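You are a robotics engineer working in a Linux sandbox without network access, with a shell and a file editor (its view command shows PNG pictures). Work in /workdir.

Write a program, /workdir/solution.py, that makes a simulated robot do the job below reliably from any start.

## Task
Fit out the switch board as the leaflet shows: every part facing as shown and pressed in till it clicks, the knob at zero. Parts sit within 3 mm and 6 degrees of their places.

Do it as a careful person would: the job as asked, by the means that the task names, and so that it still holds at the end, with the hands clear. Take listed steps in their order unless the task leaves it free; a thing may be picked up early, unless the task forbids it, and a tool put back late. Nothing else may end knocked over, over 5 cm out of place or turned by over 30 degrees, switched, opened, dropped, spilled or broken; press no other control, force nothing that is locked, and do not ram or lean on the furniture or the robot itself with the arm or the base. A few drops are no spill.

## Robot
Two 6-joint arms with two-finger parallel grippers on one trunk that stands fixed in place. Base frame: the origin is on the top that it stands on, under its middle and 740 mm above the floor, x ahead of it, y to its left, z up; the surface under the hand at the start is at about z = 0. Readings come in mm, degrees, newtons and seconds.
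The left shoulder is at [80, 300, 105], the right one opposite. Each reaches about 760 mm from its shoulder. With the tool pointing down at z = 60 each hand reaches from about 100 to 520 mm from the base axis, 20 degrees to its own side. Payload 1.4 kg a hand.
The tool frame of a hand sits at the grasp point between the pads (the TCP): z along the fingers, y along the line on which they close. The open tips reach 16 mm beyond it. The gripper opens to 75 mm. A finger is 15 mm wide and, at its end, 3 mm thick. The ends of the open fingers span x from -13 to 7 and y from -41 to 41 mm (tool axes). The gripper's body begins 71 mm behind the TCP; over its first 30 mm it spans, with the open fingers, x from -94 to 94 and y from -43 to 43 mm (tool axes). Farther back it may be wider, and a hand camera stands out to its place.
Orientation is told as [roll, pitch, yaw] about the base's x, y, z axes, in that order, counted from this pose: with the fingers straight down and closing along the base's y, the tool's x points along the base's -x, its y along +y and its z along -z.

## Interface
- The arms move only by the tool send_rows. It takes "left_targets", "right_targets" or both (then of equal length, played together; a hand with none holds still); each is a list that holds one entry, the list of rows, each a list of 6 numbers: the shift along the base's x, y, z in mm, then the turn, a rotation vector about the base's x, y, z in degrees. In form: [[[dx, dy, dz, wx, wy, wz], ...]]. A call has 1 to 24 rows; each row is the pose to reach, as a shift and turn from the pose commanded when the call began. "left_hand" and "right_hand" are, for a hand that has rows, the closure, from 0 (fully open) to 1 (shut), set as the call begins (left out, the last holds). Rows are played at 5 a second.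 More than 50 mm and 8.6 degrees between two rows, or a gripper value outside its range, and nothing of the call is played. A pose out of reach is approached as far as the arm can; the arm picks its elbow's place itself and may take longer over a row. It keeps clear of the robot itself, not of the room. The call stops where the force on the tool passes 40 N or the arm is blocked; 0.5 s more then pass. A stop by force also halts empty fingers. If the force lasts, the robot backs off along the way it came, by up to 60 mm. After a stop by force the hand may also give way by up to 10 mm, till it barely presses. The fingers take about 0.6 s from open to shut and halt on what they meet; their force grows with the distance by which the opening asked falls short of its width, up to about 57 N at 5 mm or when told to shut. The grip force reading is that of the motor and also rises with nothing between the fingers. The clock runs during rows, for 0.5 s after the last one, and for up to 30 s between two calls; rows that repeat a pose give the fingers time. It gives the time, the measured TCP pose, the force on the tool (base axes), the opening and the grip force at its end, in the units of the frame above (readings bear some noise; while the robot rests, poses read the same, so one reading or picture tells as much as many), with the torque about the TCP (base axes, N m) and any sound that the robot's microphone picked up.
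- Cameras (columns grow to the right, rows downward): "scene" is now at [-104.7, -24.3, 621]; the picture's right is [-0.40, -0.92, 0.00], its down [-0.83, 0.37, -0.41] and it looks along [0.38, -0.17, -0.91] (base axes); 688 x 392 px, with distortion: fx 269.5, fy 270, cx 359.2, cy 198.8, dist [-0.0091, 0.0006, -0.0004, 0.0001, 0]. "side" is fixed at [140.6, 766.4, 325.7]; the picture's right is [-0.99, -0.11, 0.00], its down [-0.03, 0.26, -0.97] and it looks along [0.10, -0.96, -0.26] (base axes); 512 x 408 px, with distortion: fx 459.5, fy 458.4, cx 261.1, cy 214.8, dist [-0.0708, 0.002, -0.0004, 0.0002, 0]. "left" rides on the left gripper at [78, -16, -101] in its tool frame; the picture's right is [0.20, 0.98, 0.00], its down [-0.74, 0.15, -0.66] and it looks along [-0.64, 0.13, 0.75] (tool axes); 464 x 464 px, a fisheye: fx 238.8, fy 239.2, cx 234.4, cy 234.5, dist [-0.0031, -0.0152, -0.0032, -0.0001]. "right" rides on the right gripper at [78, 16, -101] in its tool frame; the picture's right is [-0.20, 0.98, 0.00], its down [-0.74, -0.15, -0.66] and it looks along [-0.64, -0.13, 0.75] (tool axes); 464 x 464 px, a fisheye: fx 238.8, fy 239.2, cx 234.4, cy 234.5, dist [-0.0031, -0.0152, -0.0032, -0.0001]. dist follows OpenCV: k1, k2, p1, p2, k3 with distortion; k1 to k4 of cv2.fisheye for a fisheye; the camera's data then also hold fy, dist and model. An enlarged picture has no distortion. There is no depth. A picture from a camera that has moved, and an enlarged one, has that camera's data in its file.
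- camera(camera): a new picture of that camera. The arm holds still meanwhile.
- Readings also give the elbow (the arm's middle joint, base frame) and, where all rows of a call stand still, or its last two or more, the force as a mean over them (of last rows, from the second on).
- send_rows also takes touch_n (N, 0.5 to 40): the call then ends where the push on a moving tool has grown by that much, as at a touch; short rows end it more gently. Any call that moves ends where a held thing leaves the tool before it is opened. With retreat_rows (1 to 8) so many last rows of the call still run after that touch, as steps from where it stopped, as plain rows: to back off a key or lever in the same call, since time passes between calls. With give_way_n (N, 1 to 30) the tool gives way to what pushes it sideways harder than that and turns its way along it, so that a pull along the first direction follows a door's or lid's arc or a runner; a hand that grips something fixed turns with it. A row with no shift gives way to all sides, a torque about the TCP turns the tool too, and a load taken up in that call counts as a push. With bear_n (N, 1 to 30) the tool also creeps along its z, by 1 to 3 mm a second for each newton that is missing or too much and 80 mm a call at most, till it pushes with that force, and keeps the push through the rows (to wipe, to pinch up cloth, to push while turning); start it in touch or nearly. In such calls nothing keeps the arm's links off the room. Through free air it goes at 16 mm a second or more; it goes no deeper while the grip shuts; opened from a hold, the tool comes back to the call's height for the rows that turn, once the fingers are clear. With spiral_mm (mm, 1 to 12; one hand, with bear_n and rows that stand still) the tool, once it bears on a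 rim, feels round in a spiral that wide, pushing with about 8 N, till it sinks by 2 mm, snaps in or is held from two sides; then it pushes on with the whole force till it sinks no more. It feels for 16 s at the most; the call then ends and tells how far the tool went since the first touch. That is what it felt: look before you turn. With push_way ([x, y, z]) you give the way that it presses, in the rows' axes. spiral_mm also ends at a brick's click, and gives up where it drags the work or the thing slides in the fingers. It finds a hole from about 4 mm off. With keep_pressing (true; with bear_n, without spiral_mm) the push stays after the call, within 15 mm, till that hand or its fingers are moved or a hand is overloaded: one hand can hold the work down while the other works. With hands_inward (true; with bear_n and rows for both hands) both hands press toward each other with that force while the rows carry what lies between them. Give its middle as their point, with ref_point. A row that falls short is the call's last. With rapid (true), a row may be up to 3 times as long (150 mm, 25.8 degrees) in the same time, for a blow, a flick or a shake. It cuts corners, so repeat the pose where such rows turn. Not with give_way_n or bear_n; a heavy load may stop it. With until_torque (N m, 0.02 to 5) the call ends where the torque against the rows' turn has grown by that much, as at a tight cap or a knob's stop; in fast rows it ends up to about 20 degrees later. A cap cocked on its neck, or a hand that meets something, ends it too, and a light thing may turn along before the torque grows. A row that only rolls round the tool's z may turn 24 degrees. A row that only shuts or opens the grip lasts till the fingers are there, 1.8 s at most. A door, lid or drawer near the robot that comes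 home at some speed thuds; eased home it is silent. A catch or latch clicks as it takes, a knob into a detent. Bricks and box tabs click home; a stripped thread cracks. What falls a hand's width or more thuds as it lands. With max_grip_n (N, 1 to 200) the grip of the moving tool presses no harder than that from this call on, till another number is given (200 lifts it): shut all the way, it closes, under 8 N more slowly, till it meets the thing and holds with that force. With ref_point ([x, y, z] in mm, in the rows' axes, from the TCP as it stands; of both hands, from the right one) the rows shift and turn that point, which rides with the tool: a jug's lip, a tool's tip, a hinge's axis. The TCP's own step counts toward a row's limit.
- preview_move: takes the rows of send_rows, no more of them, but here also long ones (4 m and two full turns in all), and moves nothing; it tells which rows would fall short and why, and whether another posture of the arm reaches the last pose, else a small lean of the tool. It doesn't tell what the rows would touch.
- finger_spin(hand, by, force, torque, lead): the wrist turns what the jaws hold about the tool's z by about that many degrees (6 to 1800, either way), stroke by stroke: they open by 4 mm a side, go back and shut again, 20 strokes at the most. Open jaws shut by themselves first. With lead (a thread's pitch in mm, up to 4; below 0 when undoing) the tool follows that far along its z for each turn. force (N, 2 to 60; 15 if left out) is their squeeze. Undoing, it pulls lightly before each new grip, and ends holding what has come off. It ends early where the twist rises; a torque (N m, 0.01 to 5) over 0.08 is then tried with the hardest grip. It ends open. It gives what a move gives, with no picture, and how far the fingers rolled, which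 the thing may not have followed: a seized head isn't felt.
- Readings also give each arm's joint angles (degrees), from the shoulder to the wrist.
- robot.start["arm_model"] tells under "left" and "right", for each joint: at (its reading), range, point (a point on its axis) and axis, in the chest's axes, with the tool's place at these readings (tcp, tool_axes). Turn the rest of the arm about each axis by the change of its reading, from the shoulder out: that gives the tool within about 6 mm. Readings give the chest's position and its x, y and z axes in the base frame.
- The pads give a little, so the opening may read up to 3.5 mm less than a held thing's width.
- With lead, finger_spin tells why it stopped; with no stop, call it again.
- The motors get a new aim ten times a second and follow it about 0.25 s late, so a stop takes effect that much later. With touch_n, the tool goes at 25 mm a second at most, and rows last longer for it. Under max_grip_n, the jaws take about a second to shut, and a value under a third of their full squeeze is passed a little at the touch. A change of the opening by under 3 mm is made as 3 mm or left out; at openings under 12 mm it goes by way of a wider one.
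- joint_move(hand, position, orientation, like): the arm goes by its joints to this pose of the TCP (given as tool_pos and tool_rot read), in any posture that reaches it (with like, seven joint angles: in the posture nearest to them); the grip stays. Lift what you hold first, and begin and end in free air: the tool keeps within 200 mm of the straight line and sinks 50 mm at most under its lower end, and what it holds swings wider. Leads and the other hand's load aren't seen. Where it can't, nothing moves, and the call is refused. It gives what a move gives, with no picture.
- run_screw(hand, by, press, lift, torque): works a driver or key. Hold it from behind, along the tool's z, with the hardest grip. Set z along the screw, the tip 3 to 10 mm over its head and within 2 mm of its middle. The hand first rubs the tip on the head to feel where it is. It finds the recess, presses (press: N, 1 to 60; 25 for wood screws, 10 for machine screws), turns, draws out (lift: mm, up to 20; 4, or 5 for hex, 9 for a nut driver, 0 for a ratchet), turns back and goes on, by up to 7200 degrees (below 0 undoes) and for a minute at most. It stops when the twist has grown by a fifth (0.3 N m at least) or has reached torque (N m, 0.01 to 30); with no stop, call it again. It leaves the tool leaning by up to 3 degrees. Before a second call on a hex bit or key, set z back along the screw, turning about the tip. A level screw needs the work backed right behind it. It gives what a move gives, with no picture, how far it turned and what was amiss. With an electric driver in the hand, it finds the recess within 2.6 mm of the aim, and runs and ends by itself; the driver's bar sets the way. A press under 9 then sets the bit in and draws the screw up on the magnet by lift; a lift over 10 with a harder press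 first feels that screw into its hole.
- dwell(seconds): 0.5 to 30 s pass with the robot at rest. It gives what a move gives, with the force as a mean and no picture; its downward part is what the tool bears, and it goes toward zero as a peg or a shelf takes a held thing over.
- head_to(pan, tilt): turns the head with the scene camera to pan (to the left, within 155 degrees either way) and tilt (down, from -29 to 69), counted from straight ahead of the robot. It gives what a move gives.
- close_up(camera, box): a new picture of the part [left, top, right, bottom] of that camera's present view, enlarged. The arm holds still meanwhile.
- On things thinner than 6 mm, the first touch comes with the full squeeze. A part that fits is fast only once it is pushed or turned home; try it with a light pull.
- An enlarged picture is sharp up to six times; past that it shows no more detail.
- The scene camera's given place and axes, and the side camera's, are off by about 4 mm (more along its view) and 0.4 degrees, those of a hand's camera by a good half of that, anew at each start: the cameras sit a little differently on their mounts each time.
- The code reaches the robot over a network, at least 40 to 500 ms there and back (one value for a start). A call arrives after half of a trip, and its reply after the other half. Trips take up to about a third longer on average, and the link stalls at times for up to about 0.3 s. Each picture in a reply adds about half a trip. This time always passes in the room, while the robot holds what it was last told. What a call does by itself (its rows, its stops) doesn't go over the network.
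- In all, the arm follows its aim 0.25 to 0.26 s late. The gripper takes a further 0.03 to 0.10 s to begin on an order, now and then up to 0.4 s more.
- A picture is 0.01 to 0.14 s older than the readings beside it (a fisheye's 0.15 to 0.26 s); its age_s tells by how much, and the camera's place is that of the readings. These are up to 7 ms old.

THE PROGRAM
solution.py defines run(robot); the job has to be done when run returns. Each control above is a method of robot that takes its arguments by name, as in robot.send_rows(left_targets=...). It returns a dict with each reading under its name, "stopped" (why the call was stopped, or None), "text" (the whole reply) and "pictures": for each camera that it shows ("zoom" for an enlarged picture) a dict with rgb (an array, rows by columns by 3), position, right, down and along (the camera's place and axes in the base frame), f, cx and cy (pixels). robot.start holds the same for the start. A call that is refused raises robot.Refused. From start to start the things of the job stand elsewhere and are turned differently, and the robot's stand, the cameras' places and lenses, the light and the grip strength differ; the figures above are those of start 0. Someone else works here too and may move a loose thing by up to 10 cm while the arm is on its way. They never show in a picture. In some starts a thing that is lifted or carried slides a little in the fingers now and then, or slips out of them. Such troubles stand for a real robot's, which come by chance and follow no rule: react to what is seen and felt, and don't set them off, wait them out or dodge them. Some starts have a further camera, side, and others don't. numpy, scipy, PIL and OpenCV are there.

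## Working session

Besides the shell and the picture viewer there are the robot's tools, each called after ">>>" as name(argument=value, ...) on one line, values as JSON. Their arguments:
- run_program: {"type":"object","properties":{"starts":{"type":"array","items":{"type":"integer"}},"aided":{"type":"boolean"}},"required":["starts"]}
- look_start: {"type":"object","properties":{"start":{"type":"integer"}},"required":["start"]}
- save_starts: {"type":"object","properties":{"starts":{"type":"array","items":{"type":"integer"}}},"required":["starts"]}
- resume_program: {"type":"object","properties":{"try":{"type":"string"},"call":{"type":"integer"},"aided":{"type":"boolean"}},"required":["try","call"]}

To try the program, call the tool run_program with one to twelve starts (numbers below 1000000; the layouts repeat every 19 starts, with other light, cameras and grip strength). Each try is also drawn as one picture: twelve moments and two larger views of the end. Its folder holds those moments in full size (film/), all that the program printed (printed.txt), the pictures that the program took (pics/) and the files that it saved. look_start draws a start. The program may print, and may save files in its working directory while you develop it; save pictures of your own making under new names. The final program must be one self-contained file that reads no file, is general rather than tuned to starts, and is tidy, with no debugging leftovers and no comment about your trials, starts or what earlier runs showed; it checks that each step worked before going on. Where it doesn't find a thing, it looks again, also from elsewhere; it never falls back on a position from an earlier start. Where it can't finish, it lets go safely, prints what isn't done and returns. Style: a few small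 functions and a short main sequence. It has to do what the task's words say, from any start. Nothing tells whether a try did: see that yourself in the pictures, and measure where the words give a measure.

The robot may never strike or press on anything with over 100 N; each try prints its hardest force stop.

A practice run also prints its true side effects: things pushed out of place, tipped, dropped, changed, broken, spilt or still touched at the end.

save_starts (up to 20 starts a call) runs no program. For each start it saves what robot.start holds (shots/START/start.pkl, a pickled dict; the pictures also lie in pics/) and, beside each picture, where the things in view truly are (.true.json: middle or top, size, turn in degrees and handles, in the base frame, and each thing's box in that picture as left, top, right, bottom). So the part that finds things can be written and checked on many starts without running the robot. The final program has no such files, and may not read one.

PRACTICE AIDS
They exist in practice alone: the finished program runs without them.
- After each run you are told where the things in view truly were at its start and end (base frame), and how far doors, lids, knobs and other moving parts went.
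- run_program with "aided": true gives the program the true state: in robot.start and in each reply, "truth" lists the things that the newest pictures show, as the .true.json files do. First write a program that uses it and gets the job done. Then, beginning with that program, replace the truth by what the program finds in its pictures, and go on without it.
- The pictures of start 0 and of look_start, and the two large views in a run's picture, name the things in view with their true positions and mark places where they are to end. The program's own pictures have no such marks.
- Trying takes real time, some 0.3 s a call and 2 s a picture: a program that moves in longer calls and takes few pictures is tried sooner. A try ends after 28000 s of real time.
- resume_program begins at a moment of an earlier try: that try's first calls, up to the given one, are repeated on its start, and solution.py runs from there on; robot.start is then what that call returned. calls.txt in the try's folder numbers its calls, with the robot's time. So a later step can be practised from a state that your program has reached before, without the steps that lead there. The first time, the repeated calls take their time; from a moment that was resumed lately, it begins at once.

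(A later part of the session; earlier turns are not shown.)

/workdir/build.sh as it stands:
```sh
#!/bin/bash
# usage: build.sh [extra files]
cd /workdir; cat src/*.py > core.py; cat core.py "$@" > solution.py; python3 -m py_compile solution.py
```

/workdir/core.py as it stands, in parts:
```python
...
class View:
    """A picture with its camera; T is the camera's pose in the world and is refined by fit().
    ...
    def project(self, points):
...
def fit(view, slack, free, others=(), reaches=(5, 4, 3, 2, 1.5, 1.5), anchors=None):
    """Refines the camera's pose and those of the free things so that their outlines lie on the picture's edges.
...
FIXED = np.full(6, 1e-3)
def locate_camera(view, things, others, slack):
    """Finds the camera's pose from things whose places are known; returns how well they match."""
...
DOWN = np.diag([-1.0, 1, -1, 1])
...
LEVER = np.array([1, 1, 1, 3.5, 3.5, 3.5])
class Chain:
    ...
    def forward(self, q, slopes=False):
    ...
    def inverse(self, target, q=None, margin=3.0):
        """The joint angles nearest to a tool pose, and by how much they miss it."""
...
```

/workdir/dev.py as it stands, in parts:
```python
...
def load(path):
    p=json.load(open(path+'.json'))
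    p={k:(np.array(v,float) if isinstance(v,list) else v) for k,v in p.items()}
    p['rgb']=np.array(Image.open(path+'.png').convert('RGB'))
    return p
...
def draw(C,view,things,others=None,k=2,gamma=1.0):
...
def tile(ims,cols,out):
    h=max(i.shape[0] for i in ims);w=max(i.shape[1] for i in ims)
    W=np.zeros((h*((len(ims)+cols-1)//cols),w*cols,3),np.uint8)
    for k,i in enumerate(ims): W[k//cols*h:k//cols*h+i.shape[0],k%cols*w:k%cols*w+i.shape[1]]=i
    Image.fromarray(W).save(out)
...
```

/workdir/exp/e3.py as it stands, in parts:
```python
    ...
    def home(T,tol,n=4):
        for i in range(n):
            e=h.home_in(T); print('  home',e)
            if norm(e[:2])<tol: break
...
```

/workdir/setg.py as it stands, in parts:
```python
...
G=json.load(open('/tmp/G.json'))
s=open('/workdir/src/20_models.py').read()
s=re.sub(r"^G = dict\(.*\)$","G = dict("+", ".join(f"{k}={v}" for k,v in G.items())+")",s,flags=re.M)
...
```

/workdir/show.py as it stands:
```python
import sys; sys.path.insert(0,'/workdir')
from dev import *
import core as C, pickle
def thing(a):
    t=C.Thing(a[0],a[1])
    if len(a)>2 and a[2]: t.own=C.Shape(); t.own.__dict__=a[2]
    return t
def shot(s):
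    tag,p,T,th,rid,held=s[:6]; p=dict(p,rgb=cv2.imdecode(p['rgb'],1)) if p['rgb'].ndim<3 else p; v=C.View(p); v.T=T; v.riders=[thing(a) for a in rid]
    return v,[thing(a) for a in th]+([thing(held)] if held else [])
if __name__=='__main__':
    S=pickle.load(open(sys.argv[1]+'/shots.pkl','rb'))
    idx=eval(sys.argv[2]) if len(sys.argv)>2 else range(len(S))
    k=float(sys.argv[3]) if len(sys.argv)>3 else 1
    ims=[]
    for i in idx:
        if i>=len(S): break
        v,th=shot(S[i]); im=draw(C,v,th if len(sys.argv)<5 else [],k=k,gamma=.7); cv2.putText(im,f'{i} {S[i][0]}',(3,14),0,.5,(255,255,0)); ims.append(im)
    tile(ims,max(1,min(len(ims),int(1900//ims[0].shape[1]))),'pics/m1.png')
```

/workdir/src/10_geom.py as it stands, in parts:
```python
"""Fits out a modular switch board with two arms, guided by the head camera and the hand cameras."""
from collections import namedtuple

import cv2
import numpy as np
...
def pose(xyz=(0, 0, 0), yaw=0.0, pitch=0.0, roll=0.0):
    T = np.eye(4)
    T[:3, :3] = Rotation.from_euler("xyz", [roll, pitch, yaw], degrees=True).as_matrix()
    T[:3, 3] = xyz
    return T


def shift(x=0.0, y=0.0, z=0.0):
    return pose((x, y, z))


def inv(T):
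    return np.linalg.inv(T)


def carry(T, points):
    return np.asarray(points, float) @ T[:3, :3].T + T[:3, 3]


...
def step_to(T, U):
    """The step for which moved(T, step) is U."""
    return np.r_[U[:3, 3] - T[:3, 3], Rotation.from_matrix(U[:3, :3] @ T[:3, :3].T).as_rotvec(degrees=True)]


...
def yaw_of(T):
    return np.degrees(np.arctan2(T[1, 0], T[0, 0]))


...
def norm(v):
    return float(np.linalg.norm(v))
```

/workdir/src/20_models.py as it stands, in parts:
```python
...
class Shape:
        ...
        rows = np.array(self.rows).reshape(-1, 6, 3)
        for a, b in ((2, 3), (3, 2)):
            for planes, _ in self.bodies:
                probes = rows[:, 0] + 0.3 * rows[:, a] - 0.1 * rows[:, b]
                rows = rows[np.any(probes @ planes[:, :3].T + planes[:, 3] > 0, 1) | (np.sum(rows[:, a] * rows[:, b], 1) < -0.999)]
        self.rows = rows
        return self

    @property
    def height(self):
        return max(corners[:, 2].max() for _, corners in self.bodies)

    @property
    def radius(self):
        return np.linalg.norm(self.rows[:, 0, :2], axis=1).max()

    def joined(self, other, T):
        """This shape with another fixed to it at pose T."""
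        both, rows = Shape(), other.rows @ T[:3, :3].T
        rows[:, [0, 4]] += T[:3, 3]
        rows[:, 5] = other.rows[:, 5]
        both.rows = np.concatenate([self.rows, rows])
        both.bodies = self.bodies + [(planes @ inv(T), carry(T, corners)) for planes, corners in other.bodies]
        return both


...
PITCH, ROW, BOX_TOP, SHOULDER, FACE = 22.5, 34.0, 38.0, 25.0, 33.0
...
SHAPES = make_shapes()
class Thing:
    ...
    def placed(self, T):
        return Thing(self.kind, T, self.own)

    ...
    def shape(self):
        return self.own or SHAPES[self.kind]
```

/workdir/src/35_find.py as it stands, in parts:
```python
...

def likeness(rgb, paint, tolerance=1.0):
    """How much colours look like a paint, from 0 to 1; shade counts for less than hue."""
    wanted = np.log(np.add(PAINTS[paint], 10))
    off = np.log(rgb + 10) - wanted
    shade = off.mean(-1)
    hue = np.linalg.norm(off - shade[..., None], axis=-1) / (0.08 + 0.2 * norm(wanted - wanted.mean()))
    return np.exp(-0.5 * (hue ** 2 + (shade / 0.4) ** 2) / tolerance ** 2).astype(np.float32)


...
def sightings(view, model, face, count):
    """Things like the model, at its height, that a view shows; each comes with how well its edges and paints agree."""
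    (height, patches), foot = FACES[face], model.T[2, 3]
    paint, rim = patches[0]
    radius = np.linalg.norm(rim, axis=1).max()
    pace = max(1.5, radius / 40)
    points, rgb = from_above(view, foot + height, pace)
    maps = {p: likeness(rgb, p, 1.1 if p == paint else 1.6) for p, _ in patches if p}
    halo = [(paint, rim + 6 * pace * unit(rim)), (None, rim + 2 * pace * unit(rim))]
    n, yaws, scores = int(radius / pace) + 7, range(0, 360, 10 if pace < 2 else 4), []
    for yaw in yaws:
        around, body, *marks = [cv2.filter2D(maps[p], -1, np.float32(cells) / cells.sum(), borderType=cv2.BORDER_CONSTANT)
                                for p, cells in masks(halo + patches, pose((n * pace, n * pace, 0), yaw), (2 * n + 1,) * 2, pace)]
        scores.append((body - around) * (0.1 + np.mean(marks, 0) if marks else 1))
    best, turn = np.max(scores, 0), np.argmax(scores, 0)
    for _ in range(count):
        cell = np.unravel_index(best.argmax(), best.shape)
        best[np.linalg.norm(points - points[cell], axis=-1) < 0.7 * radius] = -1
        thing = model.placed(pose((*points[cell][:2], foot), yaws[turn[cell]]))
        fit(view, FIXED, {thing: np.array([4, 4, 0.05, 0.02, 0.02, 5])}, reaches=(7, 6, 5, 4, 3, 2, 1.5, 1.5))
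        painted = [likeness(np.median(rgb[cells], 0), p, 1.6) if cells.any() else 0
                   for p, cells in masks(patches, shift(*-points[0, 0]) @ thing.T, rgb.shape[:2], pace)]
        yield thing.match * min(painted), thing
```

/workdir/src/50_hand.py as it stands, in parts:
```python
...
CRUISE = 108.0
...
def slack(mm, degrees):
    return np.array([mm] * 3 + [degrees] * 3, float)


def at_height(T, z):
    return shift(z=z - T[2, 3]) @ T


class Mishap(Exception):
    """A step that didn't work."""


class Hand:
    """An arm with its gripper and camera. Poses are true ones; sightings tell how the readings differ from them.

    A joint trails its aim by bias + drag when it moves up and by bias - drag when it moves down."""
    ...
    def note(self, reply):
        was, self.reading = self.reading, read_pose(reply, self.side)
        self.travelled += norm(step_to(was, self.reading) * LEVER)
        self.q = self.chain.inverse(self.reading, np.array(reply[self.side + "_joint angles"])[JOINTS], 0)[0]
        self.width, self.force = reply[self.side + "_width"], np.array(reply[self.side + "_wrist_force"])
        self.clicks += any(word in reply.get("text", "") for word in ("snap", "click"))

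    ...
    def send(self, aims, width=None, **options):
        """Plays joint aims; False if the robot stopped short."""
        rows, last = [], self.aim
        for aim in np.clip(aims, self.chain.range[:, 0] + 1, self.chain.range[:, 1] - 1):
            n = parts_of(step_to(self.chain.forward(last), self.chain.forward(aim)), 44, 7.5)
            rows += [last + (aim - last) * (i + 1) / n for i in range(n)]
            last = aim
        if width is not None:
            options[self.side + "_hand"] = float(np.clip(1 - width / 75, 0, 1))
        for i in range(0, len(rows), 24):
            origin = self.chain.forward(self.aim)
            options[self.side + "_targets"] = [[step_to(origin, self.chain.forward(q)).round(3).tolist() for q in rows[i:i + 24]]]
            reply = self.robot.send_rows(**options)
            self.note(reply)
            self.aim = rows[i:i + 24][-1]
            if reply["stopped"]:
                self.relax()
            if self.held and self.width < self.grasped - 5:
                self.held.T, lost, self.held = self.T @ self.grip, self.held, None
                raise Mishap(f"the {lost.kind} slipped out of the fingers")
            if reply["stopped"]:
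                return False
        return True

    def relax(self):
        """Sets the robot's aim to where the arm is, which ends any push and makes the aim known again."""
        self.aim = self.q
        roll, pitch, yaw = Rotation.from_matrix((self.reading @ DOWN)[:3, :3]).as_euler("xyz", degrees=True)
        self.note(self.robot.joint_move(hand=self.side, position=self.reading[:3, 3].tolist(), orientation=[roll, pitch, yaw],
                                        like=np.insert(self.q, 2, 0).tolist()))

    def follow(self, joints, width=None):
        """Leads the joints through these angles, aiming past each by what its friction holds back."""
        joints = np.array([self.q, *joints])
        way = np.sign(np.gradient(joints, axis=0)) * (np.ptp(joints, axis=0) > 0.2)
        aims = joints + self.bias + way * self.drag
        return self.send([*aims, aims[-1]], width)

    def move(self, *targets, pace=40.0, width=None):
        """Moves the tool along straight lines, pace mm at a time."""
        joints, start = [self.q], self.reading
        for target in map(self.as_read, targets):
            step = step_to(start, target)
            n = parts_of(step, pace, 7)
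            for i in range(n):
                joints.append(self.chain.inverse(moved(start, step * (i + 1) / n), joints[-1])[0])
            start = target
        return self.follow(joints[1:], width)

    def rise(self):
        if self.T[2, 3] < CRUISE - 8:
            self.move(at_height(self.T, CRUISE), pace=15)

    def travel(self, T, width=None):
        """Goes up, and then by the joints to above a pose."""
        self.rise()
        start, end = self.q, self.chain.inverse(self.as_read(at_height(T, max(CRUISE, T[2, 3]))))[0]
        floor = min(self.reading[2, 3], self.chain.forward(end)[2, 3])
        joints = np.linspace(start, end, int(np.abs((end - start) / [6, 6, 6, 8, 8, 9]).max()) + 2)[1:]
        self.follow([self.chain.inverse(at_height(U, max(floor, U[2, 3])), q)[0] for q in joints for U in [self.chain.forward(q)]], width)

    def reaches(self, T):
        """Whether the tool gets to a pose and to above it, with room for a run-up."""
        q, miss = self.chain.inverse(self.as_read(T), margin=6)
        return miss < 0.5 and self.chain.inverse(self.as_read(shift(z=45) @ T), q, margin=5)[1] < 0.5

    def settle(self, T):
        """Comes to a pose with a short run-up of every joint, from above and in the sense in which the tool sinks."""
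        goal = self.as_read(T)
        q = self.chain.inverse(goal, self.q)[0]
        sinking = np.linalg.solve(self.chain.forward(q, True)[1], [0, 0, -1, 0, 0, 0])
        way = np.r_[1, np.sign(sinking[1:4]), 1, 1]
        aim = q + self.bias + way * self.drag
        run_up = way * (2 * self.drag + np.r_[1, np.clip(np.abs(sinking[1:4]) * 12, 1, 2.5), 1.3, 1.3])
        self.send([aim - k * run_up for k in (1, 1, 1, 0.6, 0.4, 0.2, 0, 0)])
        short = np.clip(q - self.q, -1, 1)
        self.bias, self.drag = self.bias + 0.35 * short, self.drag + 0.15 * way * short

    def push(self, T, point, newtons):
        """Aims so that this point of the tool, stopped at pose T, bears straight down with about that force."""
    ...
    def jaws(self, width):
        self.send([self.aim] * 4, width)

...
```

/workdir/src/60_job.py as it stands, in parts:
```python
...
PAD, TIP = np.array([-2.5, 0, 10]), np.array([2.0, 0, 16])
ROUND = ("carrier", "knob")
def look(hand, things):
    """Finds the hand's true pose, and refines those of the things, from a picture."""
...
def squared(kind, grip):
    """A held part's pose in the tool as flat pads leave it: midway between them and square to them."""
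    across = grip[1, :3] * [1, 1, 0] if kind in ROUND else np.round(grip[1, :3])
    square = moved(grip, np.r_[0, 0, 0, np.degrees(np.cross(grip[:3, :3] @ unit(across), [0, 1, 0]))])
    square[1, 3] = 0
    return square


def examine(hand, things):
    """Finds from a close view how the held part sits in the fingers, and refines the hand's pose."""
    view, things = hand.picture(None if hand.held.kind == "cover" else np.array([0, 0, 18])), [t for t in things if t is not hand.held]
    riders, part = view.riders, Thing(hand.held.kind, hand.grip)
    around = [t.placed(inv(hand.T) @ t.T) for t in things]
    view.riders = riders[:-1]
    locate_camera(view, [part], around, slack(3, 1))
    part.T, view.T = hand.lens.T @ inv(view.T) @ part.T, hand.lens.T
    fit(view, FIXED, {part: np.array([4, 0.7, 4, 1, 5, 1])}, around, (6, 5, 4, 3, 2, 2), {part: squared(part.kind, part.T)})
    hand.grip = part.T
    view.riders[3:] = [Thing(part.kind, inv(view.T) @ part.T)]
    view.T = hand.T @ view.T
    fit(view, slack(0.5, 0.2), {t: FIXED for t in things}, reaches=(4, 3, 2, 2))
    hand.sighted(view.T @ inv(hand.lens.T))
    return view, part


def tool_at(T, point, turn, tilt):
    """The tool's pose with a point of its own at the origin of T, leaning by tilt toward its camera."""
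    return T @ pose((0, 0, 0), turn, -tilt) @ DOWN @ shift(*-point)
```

```bash
cd /workdir && python3 - <<'E'
import re,pickle,sys
sys.argv=['x']
from show import *
ims=[]
for d in ['014_start0','014_start26','015_start1','015_start10','015_start13','015_start2','015_start6']:
    L=open(f'runs/{d}/printed.txt').read().split('\n'); i=[k for k,l in enumerate(L) if 'truth' in l][0]
    n=[int(m[1]) for l in L[:i] for m in [re.search(r'#(\d+) look',l)] if m][-1]
    print(d,[l.strip()[:60] for l in L[i-4:i+1]])
    try:
        v,th=shot(pickle.load(open(f'runs/{d}/shots.pkl','rb'))[n]); ims.append(draw(C,v,th,k=1,gamma=.7))
    except Exception as e: print(e)
tile(ims,4,'pics/m1.png')
E
```

```text
014_start0 ['align [-2.52 -3.28  2.98  0.56  0.48 -0.84]', '#156 look 0.51 [-0.64 -0.28 -0.55  0.03 -0.5   0.25]', 'align [ 1.02 -1.28  0.96  0.04  0.48  0.11]', 'match 0.16 176', 'truth [53.73 -1.94 -0.09 -0.05 -0.    0.39]']
014_start26 ['switch 2.5 -1', 'hand left 14.0 180.0', '#55 look 0.6 [ 2.13 -1.57  3.06  0.5  -0.83 -0.22]', 'match 0.07 203', 'truth [ -7.44 -55.49  -0.2   -0.02  -0.04  -2.45]']
015_start1 ['align [-0.42 -2.27 -3.13 -0.06  0.36  0.14]', '#213 look 0.23 [0. 0. 0. 0. 0. 0.]', 'align [ 0.94 -1.03 -1.01 -0.08  0.04  0.09]', 'match 0.14 79', 'truth [-26.07  44.95   0.13  -0.02   0.01   7.23]']
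015_start10 ['fuse -2.5 -1', 'hand left 14.0 180.0', '#228 look 0.65 [-2.14  1.12 -0.8  -0.17  0.13  0.18]', 'match 0.38 174', 'truth [ 64.43 -25.5   -0.07  -0.14   0.06  -1.27]']
015_start13 ['#84 look 0.72 [-0.02 -1.13 -1.82 -0.11 -0.68 -0.12]', 'hand right 14.0 -7.016709298534875e-15', '#85 look 0.57 [ 10.43 -20.21  -6.92  -0.8    1.04  -1.73]', 'match 0.01 206', 'truth [ 56.76 -33.01  -0.05  -0.    -0.03  -9.08]']
015_start2 ['switch -2.5 1', 'hand left 14.0 180.0', '#0 look 0.67 [ 2.47 -3.75  7.11 -1.95 -5.07 -2.97]', 'match 0.18 208', 'truth [-25.14 -25.89   0.08   0.01   0.01   0.08]']
015_start6 ['align [-1.67  2.92 -4.13  0.37  0.77 -1.94]', '#38 look 0.68 [ 0.52 -0.17  0.14  0.09  0.08 -0.04]', 'align [-1.35  0.48 -1.2  -0.27  0.17 -0.31]', 'match 0.07 175', 'truth [ 14.88 -78.6   -0.02   0.03   0.03   0.62]']
```

View /workdir/pics/m1.png

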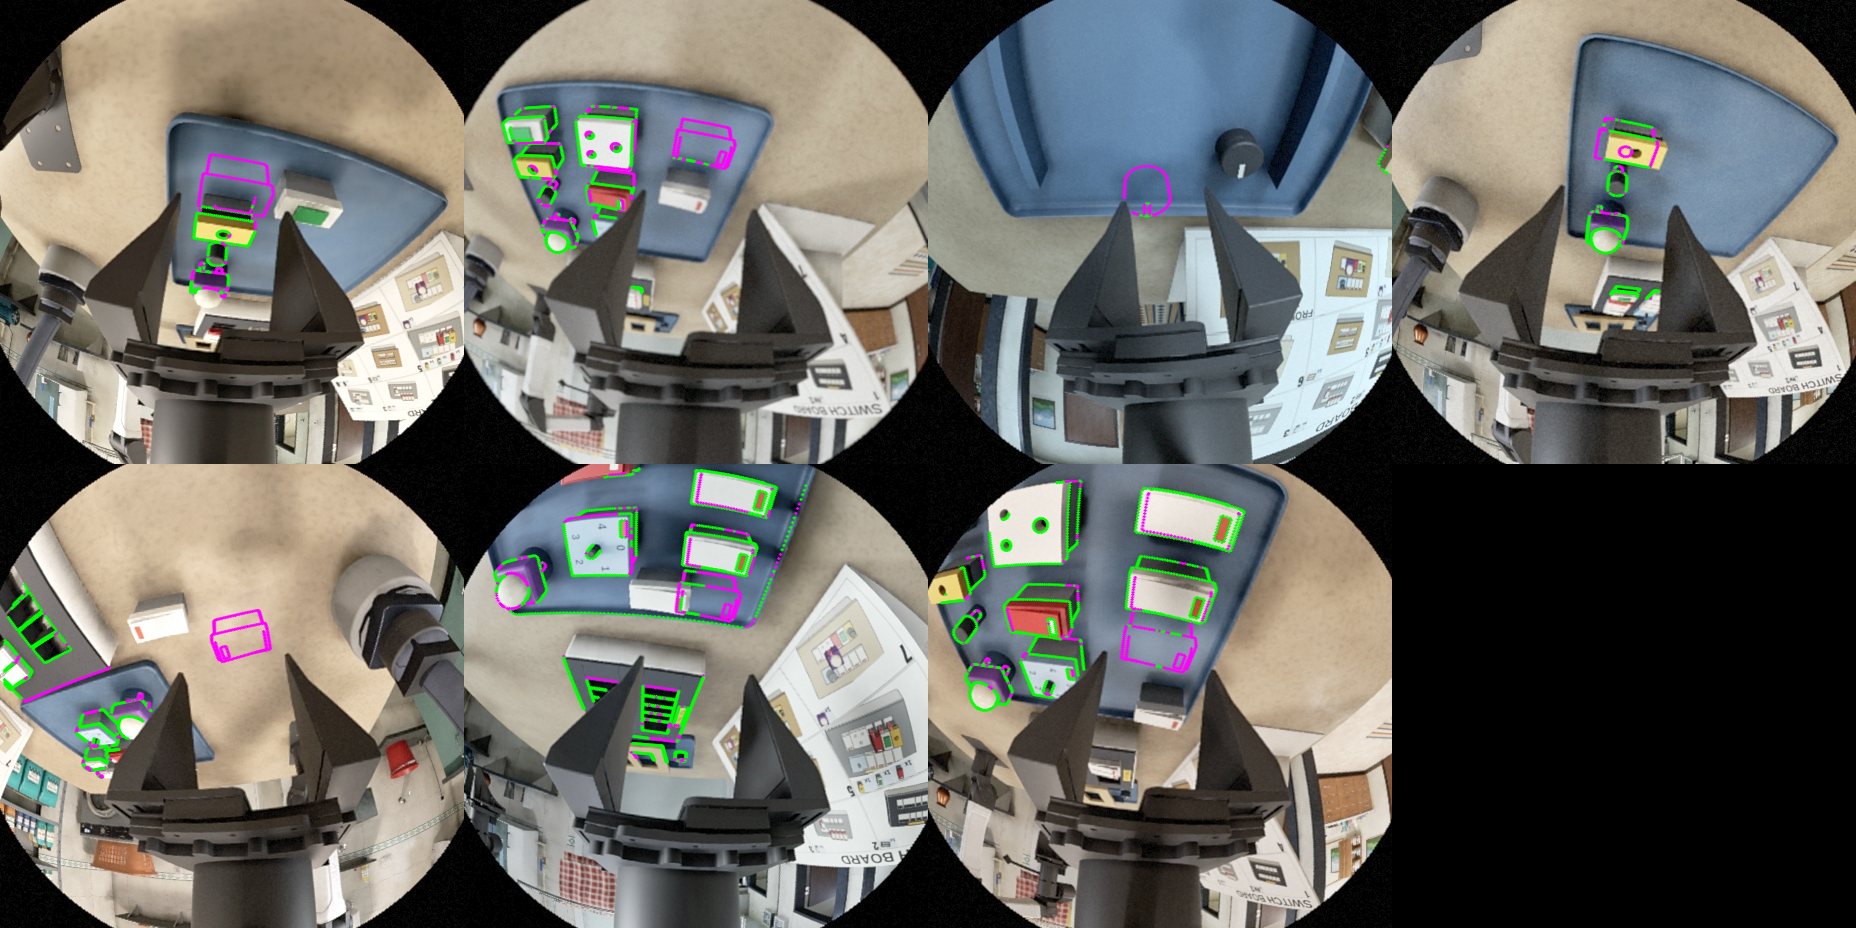

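```bash
cd /workdir && cat /tmp/plan.py; ./build.sh; timeout 560 python3 /tmp/plan.py; grep -B6 -A2 "meet the other arm" runs/015_*/printed.txt | cut -c1-170 | head -30
```

```text
import sys,time; sys.path.insert(0,'/workdir')
from dev import *
import core as C,pickle
class R: pass
for s in range(19):
    r=R(); r.start=pickle.load(open(f'/workdir/shots/{s}/start.pkl','rb'))
    j=C.Job(r); j.things=truth_things(C,s); j.box=[t for t in j.things if t.kind=='box'][0]
    j.taken=[(j.box.T,np.array([102,77]))]+[(t.T,np.array([125,130]) if t.kind=='cover' else np.array([45,50])) for t in j.things if t.kind!='box']
    out=[]; t0=time.time()
    for kind,c,w in C.LEAFLET:
        seat=j.box.T@C.shift(c*22.5,w*34,C.HANDLING[kind].seat)
        ps=[t for t in j.things if t.kind==kind]
        if not ps: out.append('?'); continue
        p=min(ps,key=lambda t:C.norm(t.T[:2,3]-j.box.T[:2,3])); j.things.remove(p)
        f=lambda a:f'{a[0].side[0]}{C.lean_of(a[1]@C.DOWN):.0f}' if a else 'X'
        a=j.choose(kind,p.T,seat)
        if a: out.append(f(a)); continue
        for spot in j.free_spots(p)[:25]:
            b=j.choose(kind,spot,seat); a=b and j.choose(kind,p.T,spot,tilts=C.TILTS)
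            if a: out.append(f'{f(a)}>{spot[0,3]:.0f},{spot[1,3]:.0f}>{f(b)}'); break
        else: out.append('NONE:'+f(j.choose(kind,p.T,seat,tilts=C.TILTS)))
    print(s,' '.join(out),round(time.time()-t0),flush=True)
0 l14 l20 l20 l14>140,-20>r14 l14>140,-20>r14 l20 r14 l14 l14 l14 r2 l14 r14 r14 6
1 l14 l14 l14 l14 l14 l14 l14 l14 l14 l14 r14 l14 r14 l14 3
2 l14 l14 l14 l20 l14>120,-100>r14 r14 r8 l14 l14 l14 r20 l14 r32>120,-100>r14 r14 28
3 l14 l14 l14 l14 l14 l14 l14 l14 l8 l14 r14 l14 r14 l14 3
4 l14 l14 l14 l14 l14 l14 l14 l14 l2 l14 r14 l14 r14 l14 3
5 l14 l20 l20 l14>140,-20>r14 l14>140,-20>r14 l20 r14 l14 l14 l14 r14 l14 r14 r14 6
6 l20 l14>140,0>r14 l14>140,0>r14 l14>140,0>r14 l14>140,0>r14 l14>140,0>r14 r20 l20 l14 l14 r2 l14 r14 r14 9
7 l14 l14 l14 l14 l14 l14 l14 l14 l14 l14 r14 l14 r14 l14 3
8 l14 l14 l14 l14 l14 l14 l20 l14 l8 l14 r14 l14 r14 l14 3
9 l14 l14 l14 l14 l14 l14 l14 l14 l8 l14 r14 l14 r14 l14 3
10 r14 r14 r20 l14>120,-60>r14 l14>120,-60>r14 l14>120,-60>r14 r14 r14 l20 l14 r8 l14 r14 r14 7
11 l14 l14 l14 l14 l14 l14 l14 l14 l14 l14 r14 l14 r14 l14 3
12 l14 l14 l20 l20 l14 l14 l14>140,0>r14 l14 l14 l14 r14 l14 r14 l14 5
13 l14 l20 l20 l14>140,0>r14 l14>140,0>r14 l20 r20 l14 l14 l14 r4 l14 r14 r14 7
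14 l14 l14 l14 l14 l14 l14 l20 l14 l14 l14 r14 l14 r14 l14 3
15 l14 l14 l14 l14 l14 l14 l14 l14 l8 l14 r14 l14 r14 l14 3
16 l14 l14 l14 l20 l14 l14 l14>140,0>r14 l14 l14 l14 r14 l14 r14 l14 4
17 l20 l20 l14>140,0>r14 l14>140,0>r14 l14>140,0>r14 l20 r20 l14 l14 l14 r14 l14 r14 r14 7
18 l14 l14 l20 l20 l20 l14 l14>140,0>r14 l14 l14 l14 r2 l14 r14 r14 5
runs/015_start2/printed.txt-   width 0.0
runs/015_start2/printed.txt-MISHAP the fingers missed the switch
runs/015_start2/printed.txt-socket 1 -1
runs/015_start2/printed.txt-  hand right 14.0 -7.016709298534875e-15
runs/015_start2/printed.txt-   >> 319.4 left hand out of reach, approached as far as the arm can: row 4 (row 4: joint 4 at its end (1 is at the shoulder); short by 12.0 m
runs/015_start2/printed.txt-   >> 320.3 left hand out of reach, approached as far as the arm can: row 1 (row 1: joint 4 at its end (1 is at the shoulder); short by 28.0 m
runs/015_start2/printed.txt:   >> 325.6 right hand out of reach, approached as far as the arm can: row 23 (row 23: the arm would meet the other arm; short by 21.0 mm and 
runs/015_start2/printed.txt:   >> 326.5 right hand out of reach, approached as far as the arm can: row 1 (row 1: the arm would meet the other arm; short by 24.0 mm and 4.
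runs/015_start2/printed.txt-    #83 look 0.75 [ 0.43  7.83  8.52  2.92 -3.42  0.93]
runs/015_start2/printed.txt-   match 0.87 218
--
runs/015_start2/printed.txt-    #98 look 0.71 [-1.   -0.71 -0.02  0.1  -0.1  -0.28]
runs/015_start2/printed.txt-   align [-292.98  158.39   -3.51   -2.82    1.26   43.55]
runs/015_start2/printed.txt-    #99 look 0.71 [ 0.2   0.11  0.01  0.04 -0.11 -0.06]
runs/015_start2/printed.txt-   align [-292.24  157.7    -3.81   -2.47    2.26   42.25]
runs/015_start2/printed.txt-   match 0.53 133
runs/015_start2/printed.txt-   >> 389.3 right hand out of reach, approached as far as the arm can: row 2 (row 2: joint 4 at its end (1 is at the shoulder); short by 18.0 
runs/015_start2/printed.txt:   >> 398.3 right hand out of reach, approached as far as the arm can: row 14 (row 14: the arm would meet the other arm; short by 4.0 mm and 0
runs/015_start2/printed.txt-    #100 look 0.45 [10.42 -9.36  3.64 -0.01 -1.15 -1.44]
runs/015_start2/printed.txt-   down [-238.57  121.69  -29.22    2.69   22.95   24.7 ]
--
runs/015_start2/printed.txt-   align [ 217.7  -232.99   -7.85    8.17  -45.94 -120.41]
runs/015_start2/printed.txt-    #207 look 0.52 [ 0.14  1.35  0.19 -0.07 -0.12  0.24]
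runs/015_start2/printed.txt-   align [ 213.29 -224.15   -8.58   10.06  -46.77 -121.1 ]
runs/015_start2/printed.txt-    #208 look 0.51 [-0.19  0.52 -0.33  0.04  0.05  0.1 ]
runs/015_start2/printed.txt-   align [ 209.6  -218.88   -8.3    10.04  -46.72 -119.38]
runs/015_start2/printed.txt-   match 0.75 50
runs/015_start2/printed.txt:   >> 854.8 right hand out of reach, approached as far as the arm can: row 4 (row 4: the arm would meet the other arm; short by 7.0 mm and 3.0
runs/015_start2/printed.txt-    #209 look 0.3 [0. 0. 0. 0. 0. 0.]
runs/015_start2/printed.txt-   down [  24.63 -155.74  -18.51  -10.06    0.47  -51.08]
```

```bash
cd /workdir && cp -r src /tmp/src_v1 && python3 - <<'E'
import re
# ---- models: footprint helpers
p='src/20_models.py'; s=open(p).read()
s=s.replace('''    def joined(self, other, T):''','''    @property
    def half_size(self):
        return np.abs(self.rows[:, 0, :2]).max(0)

    def joined(self, other, T):''')
s=s.replace('''        return self.own or SHAPES[self.kind]
''','''        return self.own or SHAPES[self.kind]

    def gap(self, points):
        """How far the nearest of these points lies outside this thing, seen from above."""
        return np.linalg.norm(np.maximum(np.abs(carry(inv(self.T), points)[..., :2]) - self.shape.half_size, 0), axis=-1).min()
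''')
open(p,'w').write(s)

# ---- find
p='src/35_find.py'; s=open(p).read()
s=s.replace('''        cell = np.unravel_index(best.argmax(), best.shape)
''','''        cell = np.unravel_index(best.argmax(), best.shape)
        if best[cell] < 0.02:
            return
''')
s+='''def select(seen, wanted):
    """The best of the sightings that can all be true, as many of each kind as are wanted."""
    def clash(a, b):
        return (a.kind == "tray") == (b.kind == "tray") and min(a.gap(b.T[:3, 3]), b.gap(a.T[:3, 3])) < 4
    found = []
    for score, thing in sorted(seen, key=lambda s: (s[1].kind not in ("tray", "box"), -s[0])):
        upheld = thing.kind not in IN_HOLDERS or tray_under(thing, found)
        if score > (0.3 if thing.kind == "tray" else 0.42) and upheld and not any(clash(thing, other) for other in found):
            found += [thing] * (sum(other.kind == thing.kind for other in found) < wanted.count(thing.kind))
    return found


def tray_under(thing, things):
    return next((t for t in things if t.kind == "tray" and t.gap(thing.T[:3, 3]) == 0), None)


def upright(thing, things, up, eye):
    """A part's pose on what it stands on; of the turns that look alike, the one nearest to up is taken."""
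    tray, yaw, period = tray_under(thing, things), yaw_of(thing.T), PERIODS.get(thing.kind, 360)
    if thing.kind == "carrier":
        yaw = yaw_of(tray.T)
    foot = thing.T[:3, 3]
    if not tray:
        foot = foot - (foot - eye) * foot[2] / (foot - eye)[2]
    return pose(foot, up + (yaw - up + period / 2) % period - period / 2)


'''
s=s.replace('''

def likeness''','''FEET = dict(box=0, tray=0, cover=24, carrier=6, lamp=6)
IN_HOLDERS = ("carrier", "lamp")
PERIODS = dict(pilot=180, fuse=180, cover=180, lamp=90, carrier=90)


def likeness''',1).replace("7))]))\nFEET","7))]))\nFEET")
open(p,'w').write(s)

# ---- hand
p='src/50_hand.py'; s=open(p).read()
s=s.replace('''    """A step that didn't work."""
''','''    """A step that didn't work."""


class Lost(Mishap):
    """A thing isn't where it was last seen."""
''')
s=s.replace('''            if reply["stopped"]:
                self.relax()
            if self.held and self.width < self.grasped - 5:
                self.held.T, lost, self.held = self.T @ self.grip, self.held, None
                raise Mishap(f"the {lost.kind} slipped out of the fingers")
            if reply["stopped"]:
                return False
        return True
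''','''            short = reply["stopped"] or "out of reach" in reply["text"]
            if short or "bear_n" in options:
                self.relax()
            if self.held and self.width < self.grasped - 5:
                self.held.T, lost, self.held = self.T @ self.grip, self.held, None
                raise Lost(f"the {lost.kind} slipped out of the fingers")
            if short:
                return False
        return True
''')
s=s.replace('''        self.note(self.robot.joint_move(hand=self.side, position=self.reading[:3, 3].tolist(), orientation=[roll, pitch, yaw],
                                        like=np.insert(self.q, 2, 0).tolist()))
''','''        with suppress(self.robot.Refused):
            self.note(self.robot.joint_move(hand=self.side, position=self.reading[:3, 3].tolist(), orientation=[roll, pitch, yaw],
                                            like=np.insert(self.q, 2, 0).tolist()))
''')
s=s.replace('''        return self.send([*aims, aims[-1]], width)
''','''        if not self.send([*aims, aims[-1]], width):
            raise Mishap(f"the {self.side} arm was stopped on its way")
''')
s=s.replace("        return self.follow(joints[1:], width)\n","        self.follow(joints[1:], width)\n")
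s=s.replace('''    def settle(self, T):''','''    def stays_clear(self, poses):
        """Whether the robot lets the tool go to each of these poses in turn, and a little way round them."""
        path, q = [], self.aim
        for T in map(self.as_read, poses):
            was, q = q, self.chain.inverse(at_height(T, CRUISE))[0]
            path += [self.chain.forward(between) for between in np.linspace(was, q, 6)[1:]]
            path += [shift(x, y, 8) @ T for x, y in ((12, 0), (0, 12), (-12, 0), (0, -12))] + [self.chain.forward(q)]
        rows = [step_to(self.chain.forward(self.aim), T).round(2).tolist() for T in path]
        return "would meet" not in self.robot.preview_move(**{self.side + "_targets": [rows]})["text"]

    def settle(self, T):''')
s=s.replace('''        self.send([aim - k * run_up for k in (1, 1, 1, 0.6, 0.4, 0.2, 0, 0)])
''','''        if not self.send([aim - k * run_up for k in (1, 1, 1, 0.6, 0.4, 0.2, 0, 0)]):
            raise Mishap(f"the {self.side} arm was stopped on its way")
''')
open(p,'w').write(s)
p='src/10_geom.py'; s=open(p).read()
s=s.replace("from collections import namedtuple\n","from collections import namedtuple\nfrom contextlib import suppress\n")
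open(p,'w').write(s)

# ---- examine: allow for a part that has swung in the fingers
p='src/60_job.py'; s=open(p).read()
a=s.index('    riders, part = view.riders'); b=s.index('    hand.grip = part.T')
s=s[:a]+'''    around = [t.placed(inv(hand.T) @ t.T) for t in things]
    view.riders, guesses = view.riders[:-1], []
    for swing in (0, 10, -10, 20, -20):
        part = Thing(hand.held.kind, shift(*PAD) @ pose(pitch=swing) @ shift(*-PAD) @ hand.grip)
        locate_camera(view, [part], around, slack(3, 1))
        part.T, view.T = hand.lens.T @ inv(view.T) @ part.T, hand.lens.T
        fit(view, FIXED, {part: np.array([4, 0.7, 4, 1, 5, 1])}, around, (6, 5, 4, 3, 2, 2), {part: squared(part.kind, part.T)})
        guesses.append(part)
        if part.match > 0.55:
            break
    part = max(guesses, key=lambda t: t.match)
'''+s[b:]
open(p,'w').write(s)
E
cat > src/70_flow.py <<'E'
# ---------------------------------------------------------------- the job

# A part is taken at grip and is width thick there. Its foot is lined up at the height hover in the board, begins to go in at
# mouth, is led to entry, is in once it is below deep, and is home at seat. It is pressed on its top by the fingers, spread by
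# that much, or else while they hold it.
Handling = namedtuple("Handling", "grip width hover mouth entry deep seat top spread")
MODULE = Handling((0, 0, 28.6), 44, 55, 38, 25, 35.5, 14, 36, 0)
HANDLING = dict(
    switch=MODULE, geyser=MODULE, pilot=MODULE, socket=MODULE._replace(top=33),
    fuse=MODULE._replace(top=33, spread=22), regulator=MODULE._replace(top=33, spread=26),
    cover=Handling((14, 0, 10.5), 21.5, 61, 47, 44, 48.5, 38, 8, 0),
    carrier=Handling((0, 0, 24), 17, 54, 47, 36, 44.8, 33, None, None),
    knob=Handling((0, 0, 12), 27, 63, 57, 48, 55.2, 47.5, None, None),
    lamp=Handling((0, 0, 27), 42, 54, 47, 36, 44.8, 33, None, None))
LEAFLET = [("switch", -2.5, 1), ("switch", -1.5, 1), ("switch", -0.5, 1), ("switch", 0.5, 1), ("switch", 2.5, -1),
           ("socket", 1, -1), ("regulator", 2, 1), ("geyser", -0.5, -1), ("pilot", -1.5, -1), ("fuse", -2.5, -1),
           ("cover", 0, 0), ("carrier", -2.5, -1), ("knob", 2, 1), ("lamp", 1, -1)]
TILTS = (14, 8, 20, 2, -4, 26, 32)


def sideways(miss, part):
    """How far a small step takes the mating faces of a part sideways."""
    return np.hypot(norm(miss[:2]), np.radians(miss[5]) * (0.6 * part.shape.radius if part else 20))


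class Job:
    def __init__(self, robot):
        self.robot, self.hands = robot, [Hand(robot, "left"), Hand(robot, "right")]
        self.loose, self.things, self.box = [kind for kind, _, _ in LEAFLET], [], Thing("box", np.eye(4))
        self.out, self.setbacks = list(self.hands), 0

    @property
    def holder(self):
        return next((hand for hand in self.hands if hand.held), None)

    def use(self, user):
        """Gives one hand, or none, the work space: any other is parked at its side."""
        for hand in [hand for hand in self.out if hand is not user]:
            way = 1 if hand.side == "left" else -1
            hand.travel(pose((210, 490 * way, 170), 20 * way) @ DOWN)
        self.out = [user] if user else []

    def enlarged(self, whole, spots):
        """Close views through the head's camera that show these places."""
        corner, done = np.array(whole.rgb.shape[1::-1]) - 1, []
        for spot in spots:
            if whole.holds(whole.project(spot)) and all(norm(spot - other) > 100 for other in done):
                done.append(spot)
                half = 0.18 * corner
                middle = np.clip(whole.project(spot), half, corner - half)
                yield View(self.robot.close_up(camera="scene", box=[*(middle - half), *(middle + half)])["pictures"]["zoom"])

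    def viewpoints(self):
        """Sets of views of the table: from the head, of the likely places and then of all, and at last from each hand."""
        likely = [t.T[:3, 3] for t in self.things if t.kind != "tray" and not tray_under(t, self.things)]
        for pan in (0, 20, -20):
            self.use(None)
            self.robot.head_to(pan=pan, tilt=55)
            whole = View(self.robot.camera(camera="scene")["pictures"]["scene"])
            big = [t.T[:3, 3] for kind, n in (("tray", 2), ("box", 1)) for _, t in sightings(whole, Thing(kind, np.eye(4)), kind, n)]
            everywhere = [np.array([x, y + 8 * pan, 0]) for x in (200, 450) for y in (-260, 0, 260)]
            yield self.enlarged(whole, big + likely + (everywhere if pan else []))
        for hand, way in zip(self.hands, (1, -1)):
            for x, y in ((330, 380), (330, 130), (200, 60)):
                self.use(hand)
                hand.travel(pose((x, y * way, 190)) @ DOWN)
                yield [look(hand, self.things) if self.things else hand.view()]

    def survey(self):
        """Finds the board, the trays and the parts that are still to be fitted."""
        held, seen = [hand.held for hand in self.hands if hand.held], []
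        wanted = ["box", "tray", "tray"] + self.loose[len(held):]
        for hand in self.hands:
            hand.sightings = []
        for views in self.viewpoints():
            for view in views:
                for kind in dict.fromkeys(wanted):
                    model = Thing(kind, shift(z=FEET.get(kind, 4)), self.box.own if kind == "box" else None)
                    face = "board" if kind == "box" and "cover" not in self.loose else kind
                    seen += [(*found, view.T[:3, 3]) for found in sightings(view, model, face, wanted.count(kind) + 5)]
            self.things = select(seen, wanted)
            missing = Counter(wanted) - Counter(t.kind for t in self.things) - Counter(tray=2)
            if not missing:
                self.box = next(t for t in self.things if t.kind == "box")
                for _, thing, eye in seen:
                    if thing in self.things and thing.kind in HANDLING:
                        thing.T = upright(thing, self.things, yaw_of(self.box.T), eye)
                self.things += held
                return
        raise Lost("not found: " + ", ".join(missing))

    def holds(self, kind, places, hands, tilts):
        """The hands and the tool's poses on a part with which they get to all these places, the handiest first."""
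        for tilt in tilts:
            for hand in hands:
                turns = range(0, 360, 15) if kind in ROUND else (0, 180)
                holds = [tool_at(shift(*HANDLING[kind].grip), PAD, turn, tilt) for turn in turns]
                holds = [hold for hold in holds if all(hand.reaches(T @ hold) for T in places)]
                twist = (0, 45, -45)[self.setbacks % 3]
                holds.sort(key=lambda hold: max(abs(hand.chain.inverse(T @ hold)[0][5] - twist) for T in places))
                yield from ((hand, hold) for hold in holds[::3 if kind in ROUND else 1])

    def choose(self, kind, *places, hands=None, tilts=TILTS[:5]):
        for hand, hold in self.holds(kind, places, hands or self.hands, tilts):
            self.use(hand)
            if hand.stays_clear([T @ hold for T in places]):
                return hand, hold

    def free_spots(self, part):
        """Places on the bare table in front of the robot, the roomiest first."""
        def room(xy):
            return min(60, norm(xy) - 75, *(t.gap([*xy, 0]) for t in self.things if t is not part))
        spots = [(x, y) for x in range(120, 330, 20) for y in range(-140, 141, 20) if room((x, y)) > 35]
        return [pose((*xy, 0), yaw_of(self.box.T)) for xy in sorted(spots, key=lambda xy: 0.1 * abs(xy[1]) - room(xy))]

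    def miss(self, hand, goal, target):
        """Looks, and tells the step from the held part, or else the pads, to where they are to be."""
        look(hand, self.things)
        if target and target.match < 0.35:
            raise Lost(f"the {target.kind} isn't where it was")
        if hand.held:
            examine(hand, self.things)
        point = hand.grip if hand.held else shift(*PAD)
        return step_to(hand.T @ point, goal() @ point)

    def align(self, hand, goal, target, tolerance):
        """Brings the tool to a pose that follows what the hand sees."""
        for attempt in range(9):
            hand.settle(goal())
            miss = self.miss(hand, goal, target)
            if sideways(miss, hand.held) < tolerance * (1 + 0.08 * attempt) and norm(miss[3:]) < 2 * tolerance:
                return
        if sideways(miss, hand.held) > tolerance + 4:
            raise Lost(f"the {hand.side} hand doesn't come to its place")

    def opening(self, part, hold):
        """How wide the fingers may open beside a part's neighbours."""
        half = HANDLING[part.kind].width / 2
        for play in (9, 7, 5, 3.5)[min(self.setbacks // 2, 2):]:
            backs = carry(part.T @ hold, [(x, side * (half + play + 6), 5) for x in (-14, -4, 6) for side in (-1, 1)])
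            if all(t.gap(backs) > 2 for t in self.things if t.kind in HANDLING and t is not part):
                break
        return 2 * (half + play)

    def pick(self, part, hand, hold):
        handling, opening = HANDLING[part.kind], self.opening(part, hold)
        above = shift(z=part.shape.height - handling.grip[2] + 14)
        self.use(hand)
        hand.travel(part.T @ hold, opening)
        look(hand, self.things)
        self.align(hand, lambda: above @ part.T @ hold, part, (opening - handling.width) / 9 + 0.2)
        hand.move(part.T @ hold, pace=6)
        miss = self.miss(hand, lambda: part.T @ hold, part)
        if norm(miss[:2]) > 6 or miss[2] < -6:
            raise Mishap(f"the fingers don't get round the {part.kind}")
        grip = squared(part.kind, inv(hand.T) @ part.T)
        hand.jaws(0)
        if abs(hand.width - handling.width) > 4:
            hand.jaws(opening)
            raise Lost(f"the fingers missed the {part.kind}")
        hand.held, hand.grip, hand.grasped = part, grip, hand.width
        hand.rise()
        examine(hand, self.things)

    def let_go(self, hand):
        hand.held.T, hand.held = hand.T @ hand.grip, None
        hand.jaws(hand.width + 10)
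        hand.move(shift(z=35) @ hand.T, pace=10)

    def set_down(self, hand, spot):
        part = hand.held
        self.use(hand)
        hand.travel(spot @ inv(hand.grip))
        look(hand, self.things)
        self.align(hand, lambda: shift(z=15) @ spot @ inv(hand.grip), None, 4.0)
        hand.move(shift(z=-1.5) @ spot @ inv(hand.grip), pace=4)
        self.let_go(hand)
        part.T = pose((*part.T[:2, 3], 0), yaw_of(part.T))
        look(hand, self.things)

    def relay(self, part, goal):
        """Takes a part to where a hand that gets to its place can take it."""
        for spot in self.free_spots(part):
            first = any(self.holds(part.kind, [spot, goal], self.hands, TILTS[:5])) and self.choose(part.kind, part.T, spot, tilts=TILTS)
            if first:
                self.pick(part, *first)
                return self.set_down(first[0], spot)

    def fetch(self, kind, seat):
        """Takes a part in a hand that gets it to its place."""
        part = min((t for t in self.things if t.kind == kind), key=lambda t: norm(t.T[:2, 3] - self.box.T[:2, 3]))
        choice = self.choose(kind, part.T, self.box.T @ seat)
        if not choice and kind not in ("cover", *IN_HOLDERS):
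            self.relay(part, self.box.T @ seat)
        choice = choice or self.choose(kind, part.T, self.box.T @ seat, tilts=TILTS)
        if not choice:
            raise Lost(f"the {kind} is out of reach")
        self.pick(part, *choice)

    def insert(self, hand, seat):
        """Leads the held part into its place, lifting it for a new try where it misses."""
        part, handling, lead = hand.held, HANDLING[hand.held.kind], np.zeros(2)

        def tool(height):
            return self.box.T @ at_height(seat, height) @ inv(hand.grip)
        self.use(hand)
        hand.travel(tool(handling.hover))
        look(hand, self.things)
        for attempt in range(9):
            self.align(hand, lambda: shift(*lead) @ tool(handling.hover), self.box, 1.1)
            hand.move(tool(handling.mouth + 4), pace=3)
            miss = self.miss(hand, lambda: tool(handling.mouth + 4), self.box)
            if sideways(miss, part) < 1.3 + 0.1 * attempt:
                hand.move(tool(handling.mouth + 1), tool(handling.entry), pace=3)
                if self.miss(hand, lambda: tool(handling.deep), self.box)[2] > 0:
                    return
            else:
                lead = np.clip(lead + 0.3 * miss[:2], -1, 1)
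            hand.move(tool(handling.hover + 4), pace=8)
        raise Mishap(f"the {part.kind} doesn't go in")

    def bear_down(self, hand, T, point):
        """Presses ever harder till the part clicks; tells whether it did."""
        for newtons in (10, 15, 20, 25):
            if self.clicks or not hand.push(T, point, newtons):
                break
        else:
            if not self.clicks:
                hand.send([hand.aim] * 10, bear_n=30, push_way=[0, 0, -1])
        hand.push(T, point, 0)
        return self.clicks

    @property
    def clicks(self):
        return sum(hand.clicks for hand in self.hands)

    def standing_out(self, hand, part, seat):
        """Finds how a part lies that was let into its place, and tells by how much it stands out."""
        rest, handling = [t for t in self.things if t is not part], HANDLING[part.kind]
        view = look(hand, rest)
        guesses = [part.placed(self.box.T @ at_height(seat, z)) for z in np.arange(handling.seat, handling.mouth + 4, 3)]
        for guess in guesses:
            fit(view, FIXED, {guess: np.array([1, 1, 2, 2, 2, 2])}, rest)
        best = max(guesses, key=lambda t: t.match)
        if best.match < 0.35:
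            raise Lost(f"the {part.kind} isn't in its place")
        part.T = best.T
        return (inv(self.box.T @ seat) @ part.T)[2, 3]

    def place(self, kind, seat):
        """Puts a part into its place in the board."""
        if not self.holder:
            self.fetch(kind, seat)
        hand, part = self.holder, self.holder.held
        self.insert(hand, seat)
        if HANDLING[kind].top is None and not self.bear_down(hand, self.box.T @ shift(z=1.5) @ seat @ inv(hand.grip), hand.grip[:3, 3]):
            raise Mishap(f"the {kind} doesn't click")
        self.let_go(hand)
        if not self.clicks and self.standing_out(hand, part, seat) > 5.5:
            raise Mishap(f"the {kind} lies on top of its place")
        self.things.remove(part)
        self.loose.remove(kind)
        self.box.own = self.box.shape.joined(part.shape, seat)

    def press(self, kind, seat):
        """Presses a part that lies in its place till it clicks, with the other hand after each setback."""
        handling = HANDLING[kind]
        hands = sorted(self.hands, key=lambda hand: hand not in self.out)
        choice = self.choose(kind, self.box.T @ seat, hands=hands[::-1 if self.setbacks % 2 else 1], tilts=TILTS)
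        if not choice:
            raise Lost(f"the {kind} is out of reach")
        hand, turned = choice[0], shift(*-choice[1][:3, 3]) @ choice[1]

        def tool(height=0.0):
            return self.box.T @ seat @ shift(z=handling.top + 1.5 + height) @ turned @ shift(*-TIP)
        if norm(step_to(hand.T, tool()) * LEVER) > 70:
            hand.travel(tool())
            look(hand, self.things)
        hand.jaws(handling.spread)
        self.align(hand, lambda: tool(SHAPES[kind].height - handling.top + 8), self.box, 2.5)
        hand.move(tool(-2), pace=4)
        self.bear_down(hand, tool(), TIP)
        hand.move(tool(35), pace=12)
        if not self.clicks:
            raise Mishap(f"the {kind} doesn't click")

    def persist(self, step, *arguments):
        """Does a step, and after a mishap tries it anew, looking for things again where they are lost."""
        lost = not self.things
        for self.setbacks in range(6):
            try:
                if lost:
                    self.survey()
                return step(*arguments)
            except (Mishap, self.robot.Refused) as mishap:
                print(mishap)
                lost = isinstance(mishap, Lost)
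                for hand in self.out:
                    with suppress(Mishap):
                        hand.rise()
        raise Mishap("too many setbacks")

    def fit_part(self, kind, column, row):
        seat = shift(column * PITCH, row * ROW, HANDLING[kind].seat)
        for hand in self.hands:
            hand.clicks = 0
        self.persist(self.place, kind, seat)
        if not self.clicks:
            self.persist(self.press, kind, seat)

    def withdraw(self):
        """Sets down what is still held and takes the hands away."""
        with suppress(Mishap, self.robot.Refused):
            if hand := self.holder:
                spots = [spot for spot in self.free_spots(hand.held) if hand.reaches(spot @ inv(hand.grip))]
                self.set_down(hand, (spots + [hand.held.T])[0])
        with suppress(Mishap, self.robot.Refused):
            self.use(None)


def run(robot):
    job = Job(robot)
    for done, step in enumerate(LEAFLET):
        try:
            job.fit_part(*step)
        except Mishap:
            print("Not done:", ", ".join(kind for kind, _, _ in LEAFLET[done:]))
            break
    else:
        print("All parts have clicked home.")
    job.withdraw()
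E
python3 - <<'E'
p='/workdir/src/10_geom.py'; s=open(p).read()
s=s.replace("from collections import namedtuple","from collections import Counter, namedtuple"); open(p,'w').write(s)
p='/workdir/src/35_find.py'; s=open(p).read()
s=s.replace("for score, thing in sorted(seen","for score, thing, _ in sorted(seen"); open(p,'w').write(s)
p='/workdir/src/70_flow.py'; s=open(p).read()
s=s.replace("yield [look(hand, self.things) if self.things else hand.view()]","yield [look(hand, self.things)]"); open(p,'w').write(s)
E
sed -n 1,22p src/60_job.py; sed -n 18,26p src/35_find.py
```

```text
# ---------------------------------------------------------------- seeing with a hand

ON_THE_TABLE = np.array([1.0, 1.0, 0.2, 0.1, 0.1, 1.5])
PAD, TIP = np.array([-2.5, 0, 10]), np.array([2.0, 0, 16])
ROUND = ("carrier", "knob")


def look(hand, things):
    """Finds the hand's true pose, and refines those of the things, from a picture."""
    view, things = hand.picture(), [t for t in things if t is not hand.held]
    view.T = guess = hand.T @ view.T
    room = slack(5, 2) if hand.sightings else slack(8, 3)
    match = locate_camera(view, things, things, room)
    fit(view, room, {t: ON_THE_TABLE for t in things}, anchors={view: guess})
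    if match > 0.3:
        hand.sighted(view.T @ inv(hand.lens.T))
    return view


def squared(kind, grip):
    """A held part's pose in the tool as flat pads leave it: midway between them and square to them."""
    across = grip[1, :3] * [1, 1, 0] if kind in ROUND else np.round(grip[1, :3])
    regulator=(33, [("sky", oblong(43, 43)), (None, disc(16)), ("orange", oblong(10, 2, -13.8, 19.3))]),
    lamp=(35, [("purple", oblong(39, 41)), (None, disc(36)), ("white", disc(16))]),
    carrier=(29, [("black", disc(15))]),
    knob=(17, [("black", disc(25)), ("white", oblong(1, 9, 0, 7))]))
FEET = dict(box=0, tray=0, cover=24, carrier=6, lamp=6)
IN_HOLDERS = ("carrier", "lamp")
PERIODS = dict(pilot=180, fuse=180, cover=180, lamp=90, carrier=90)
```

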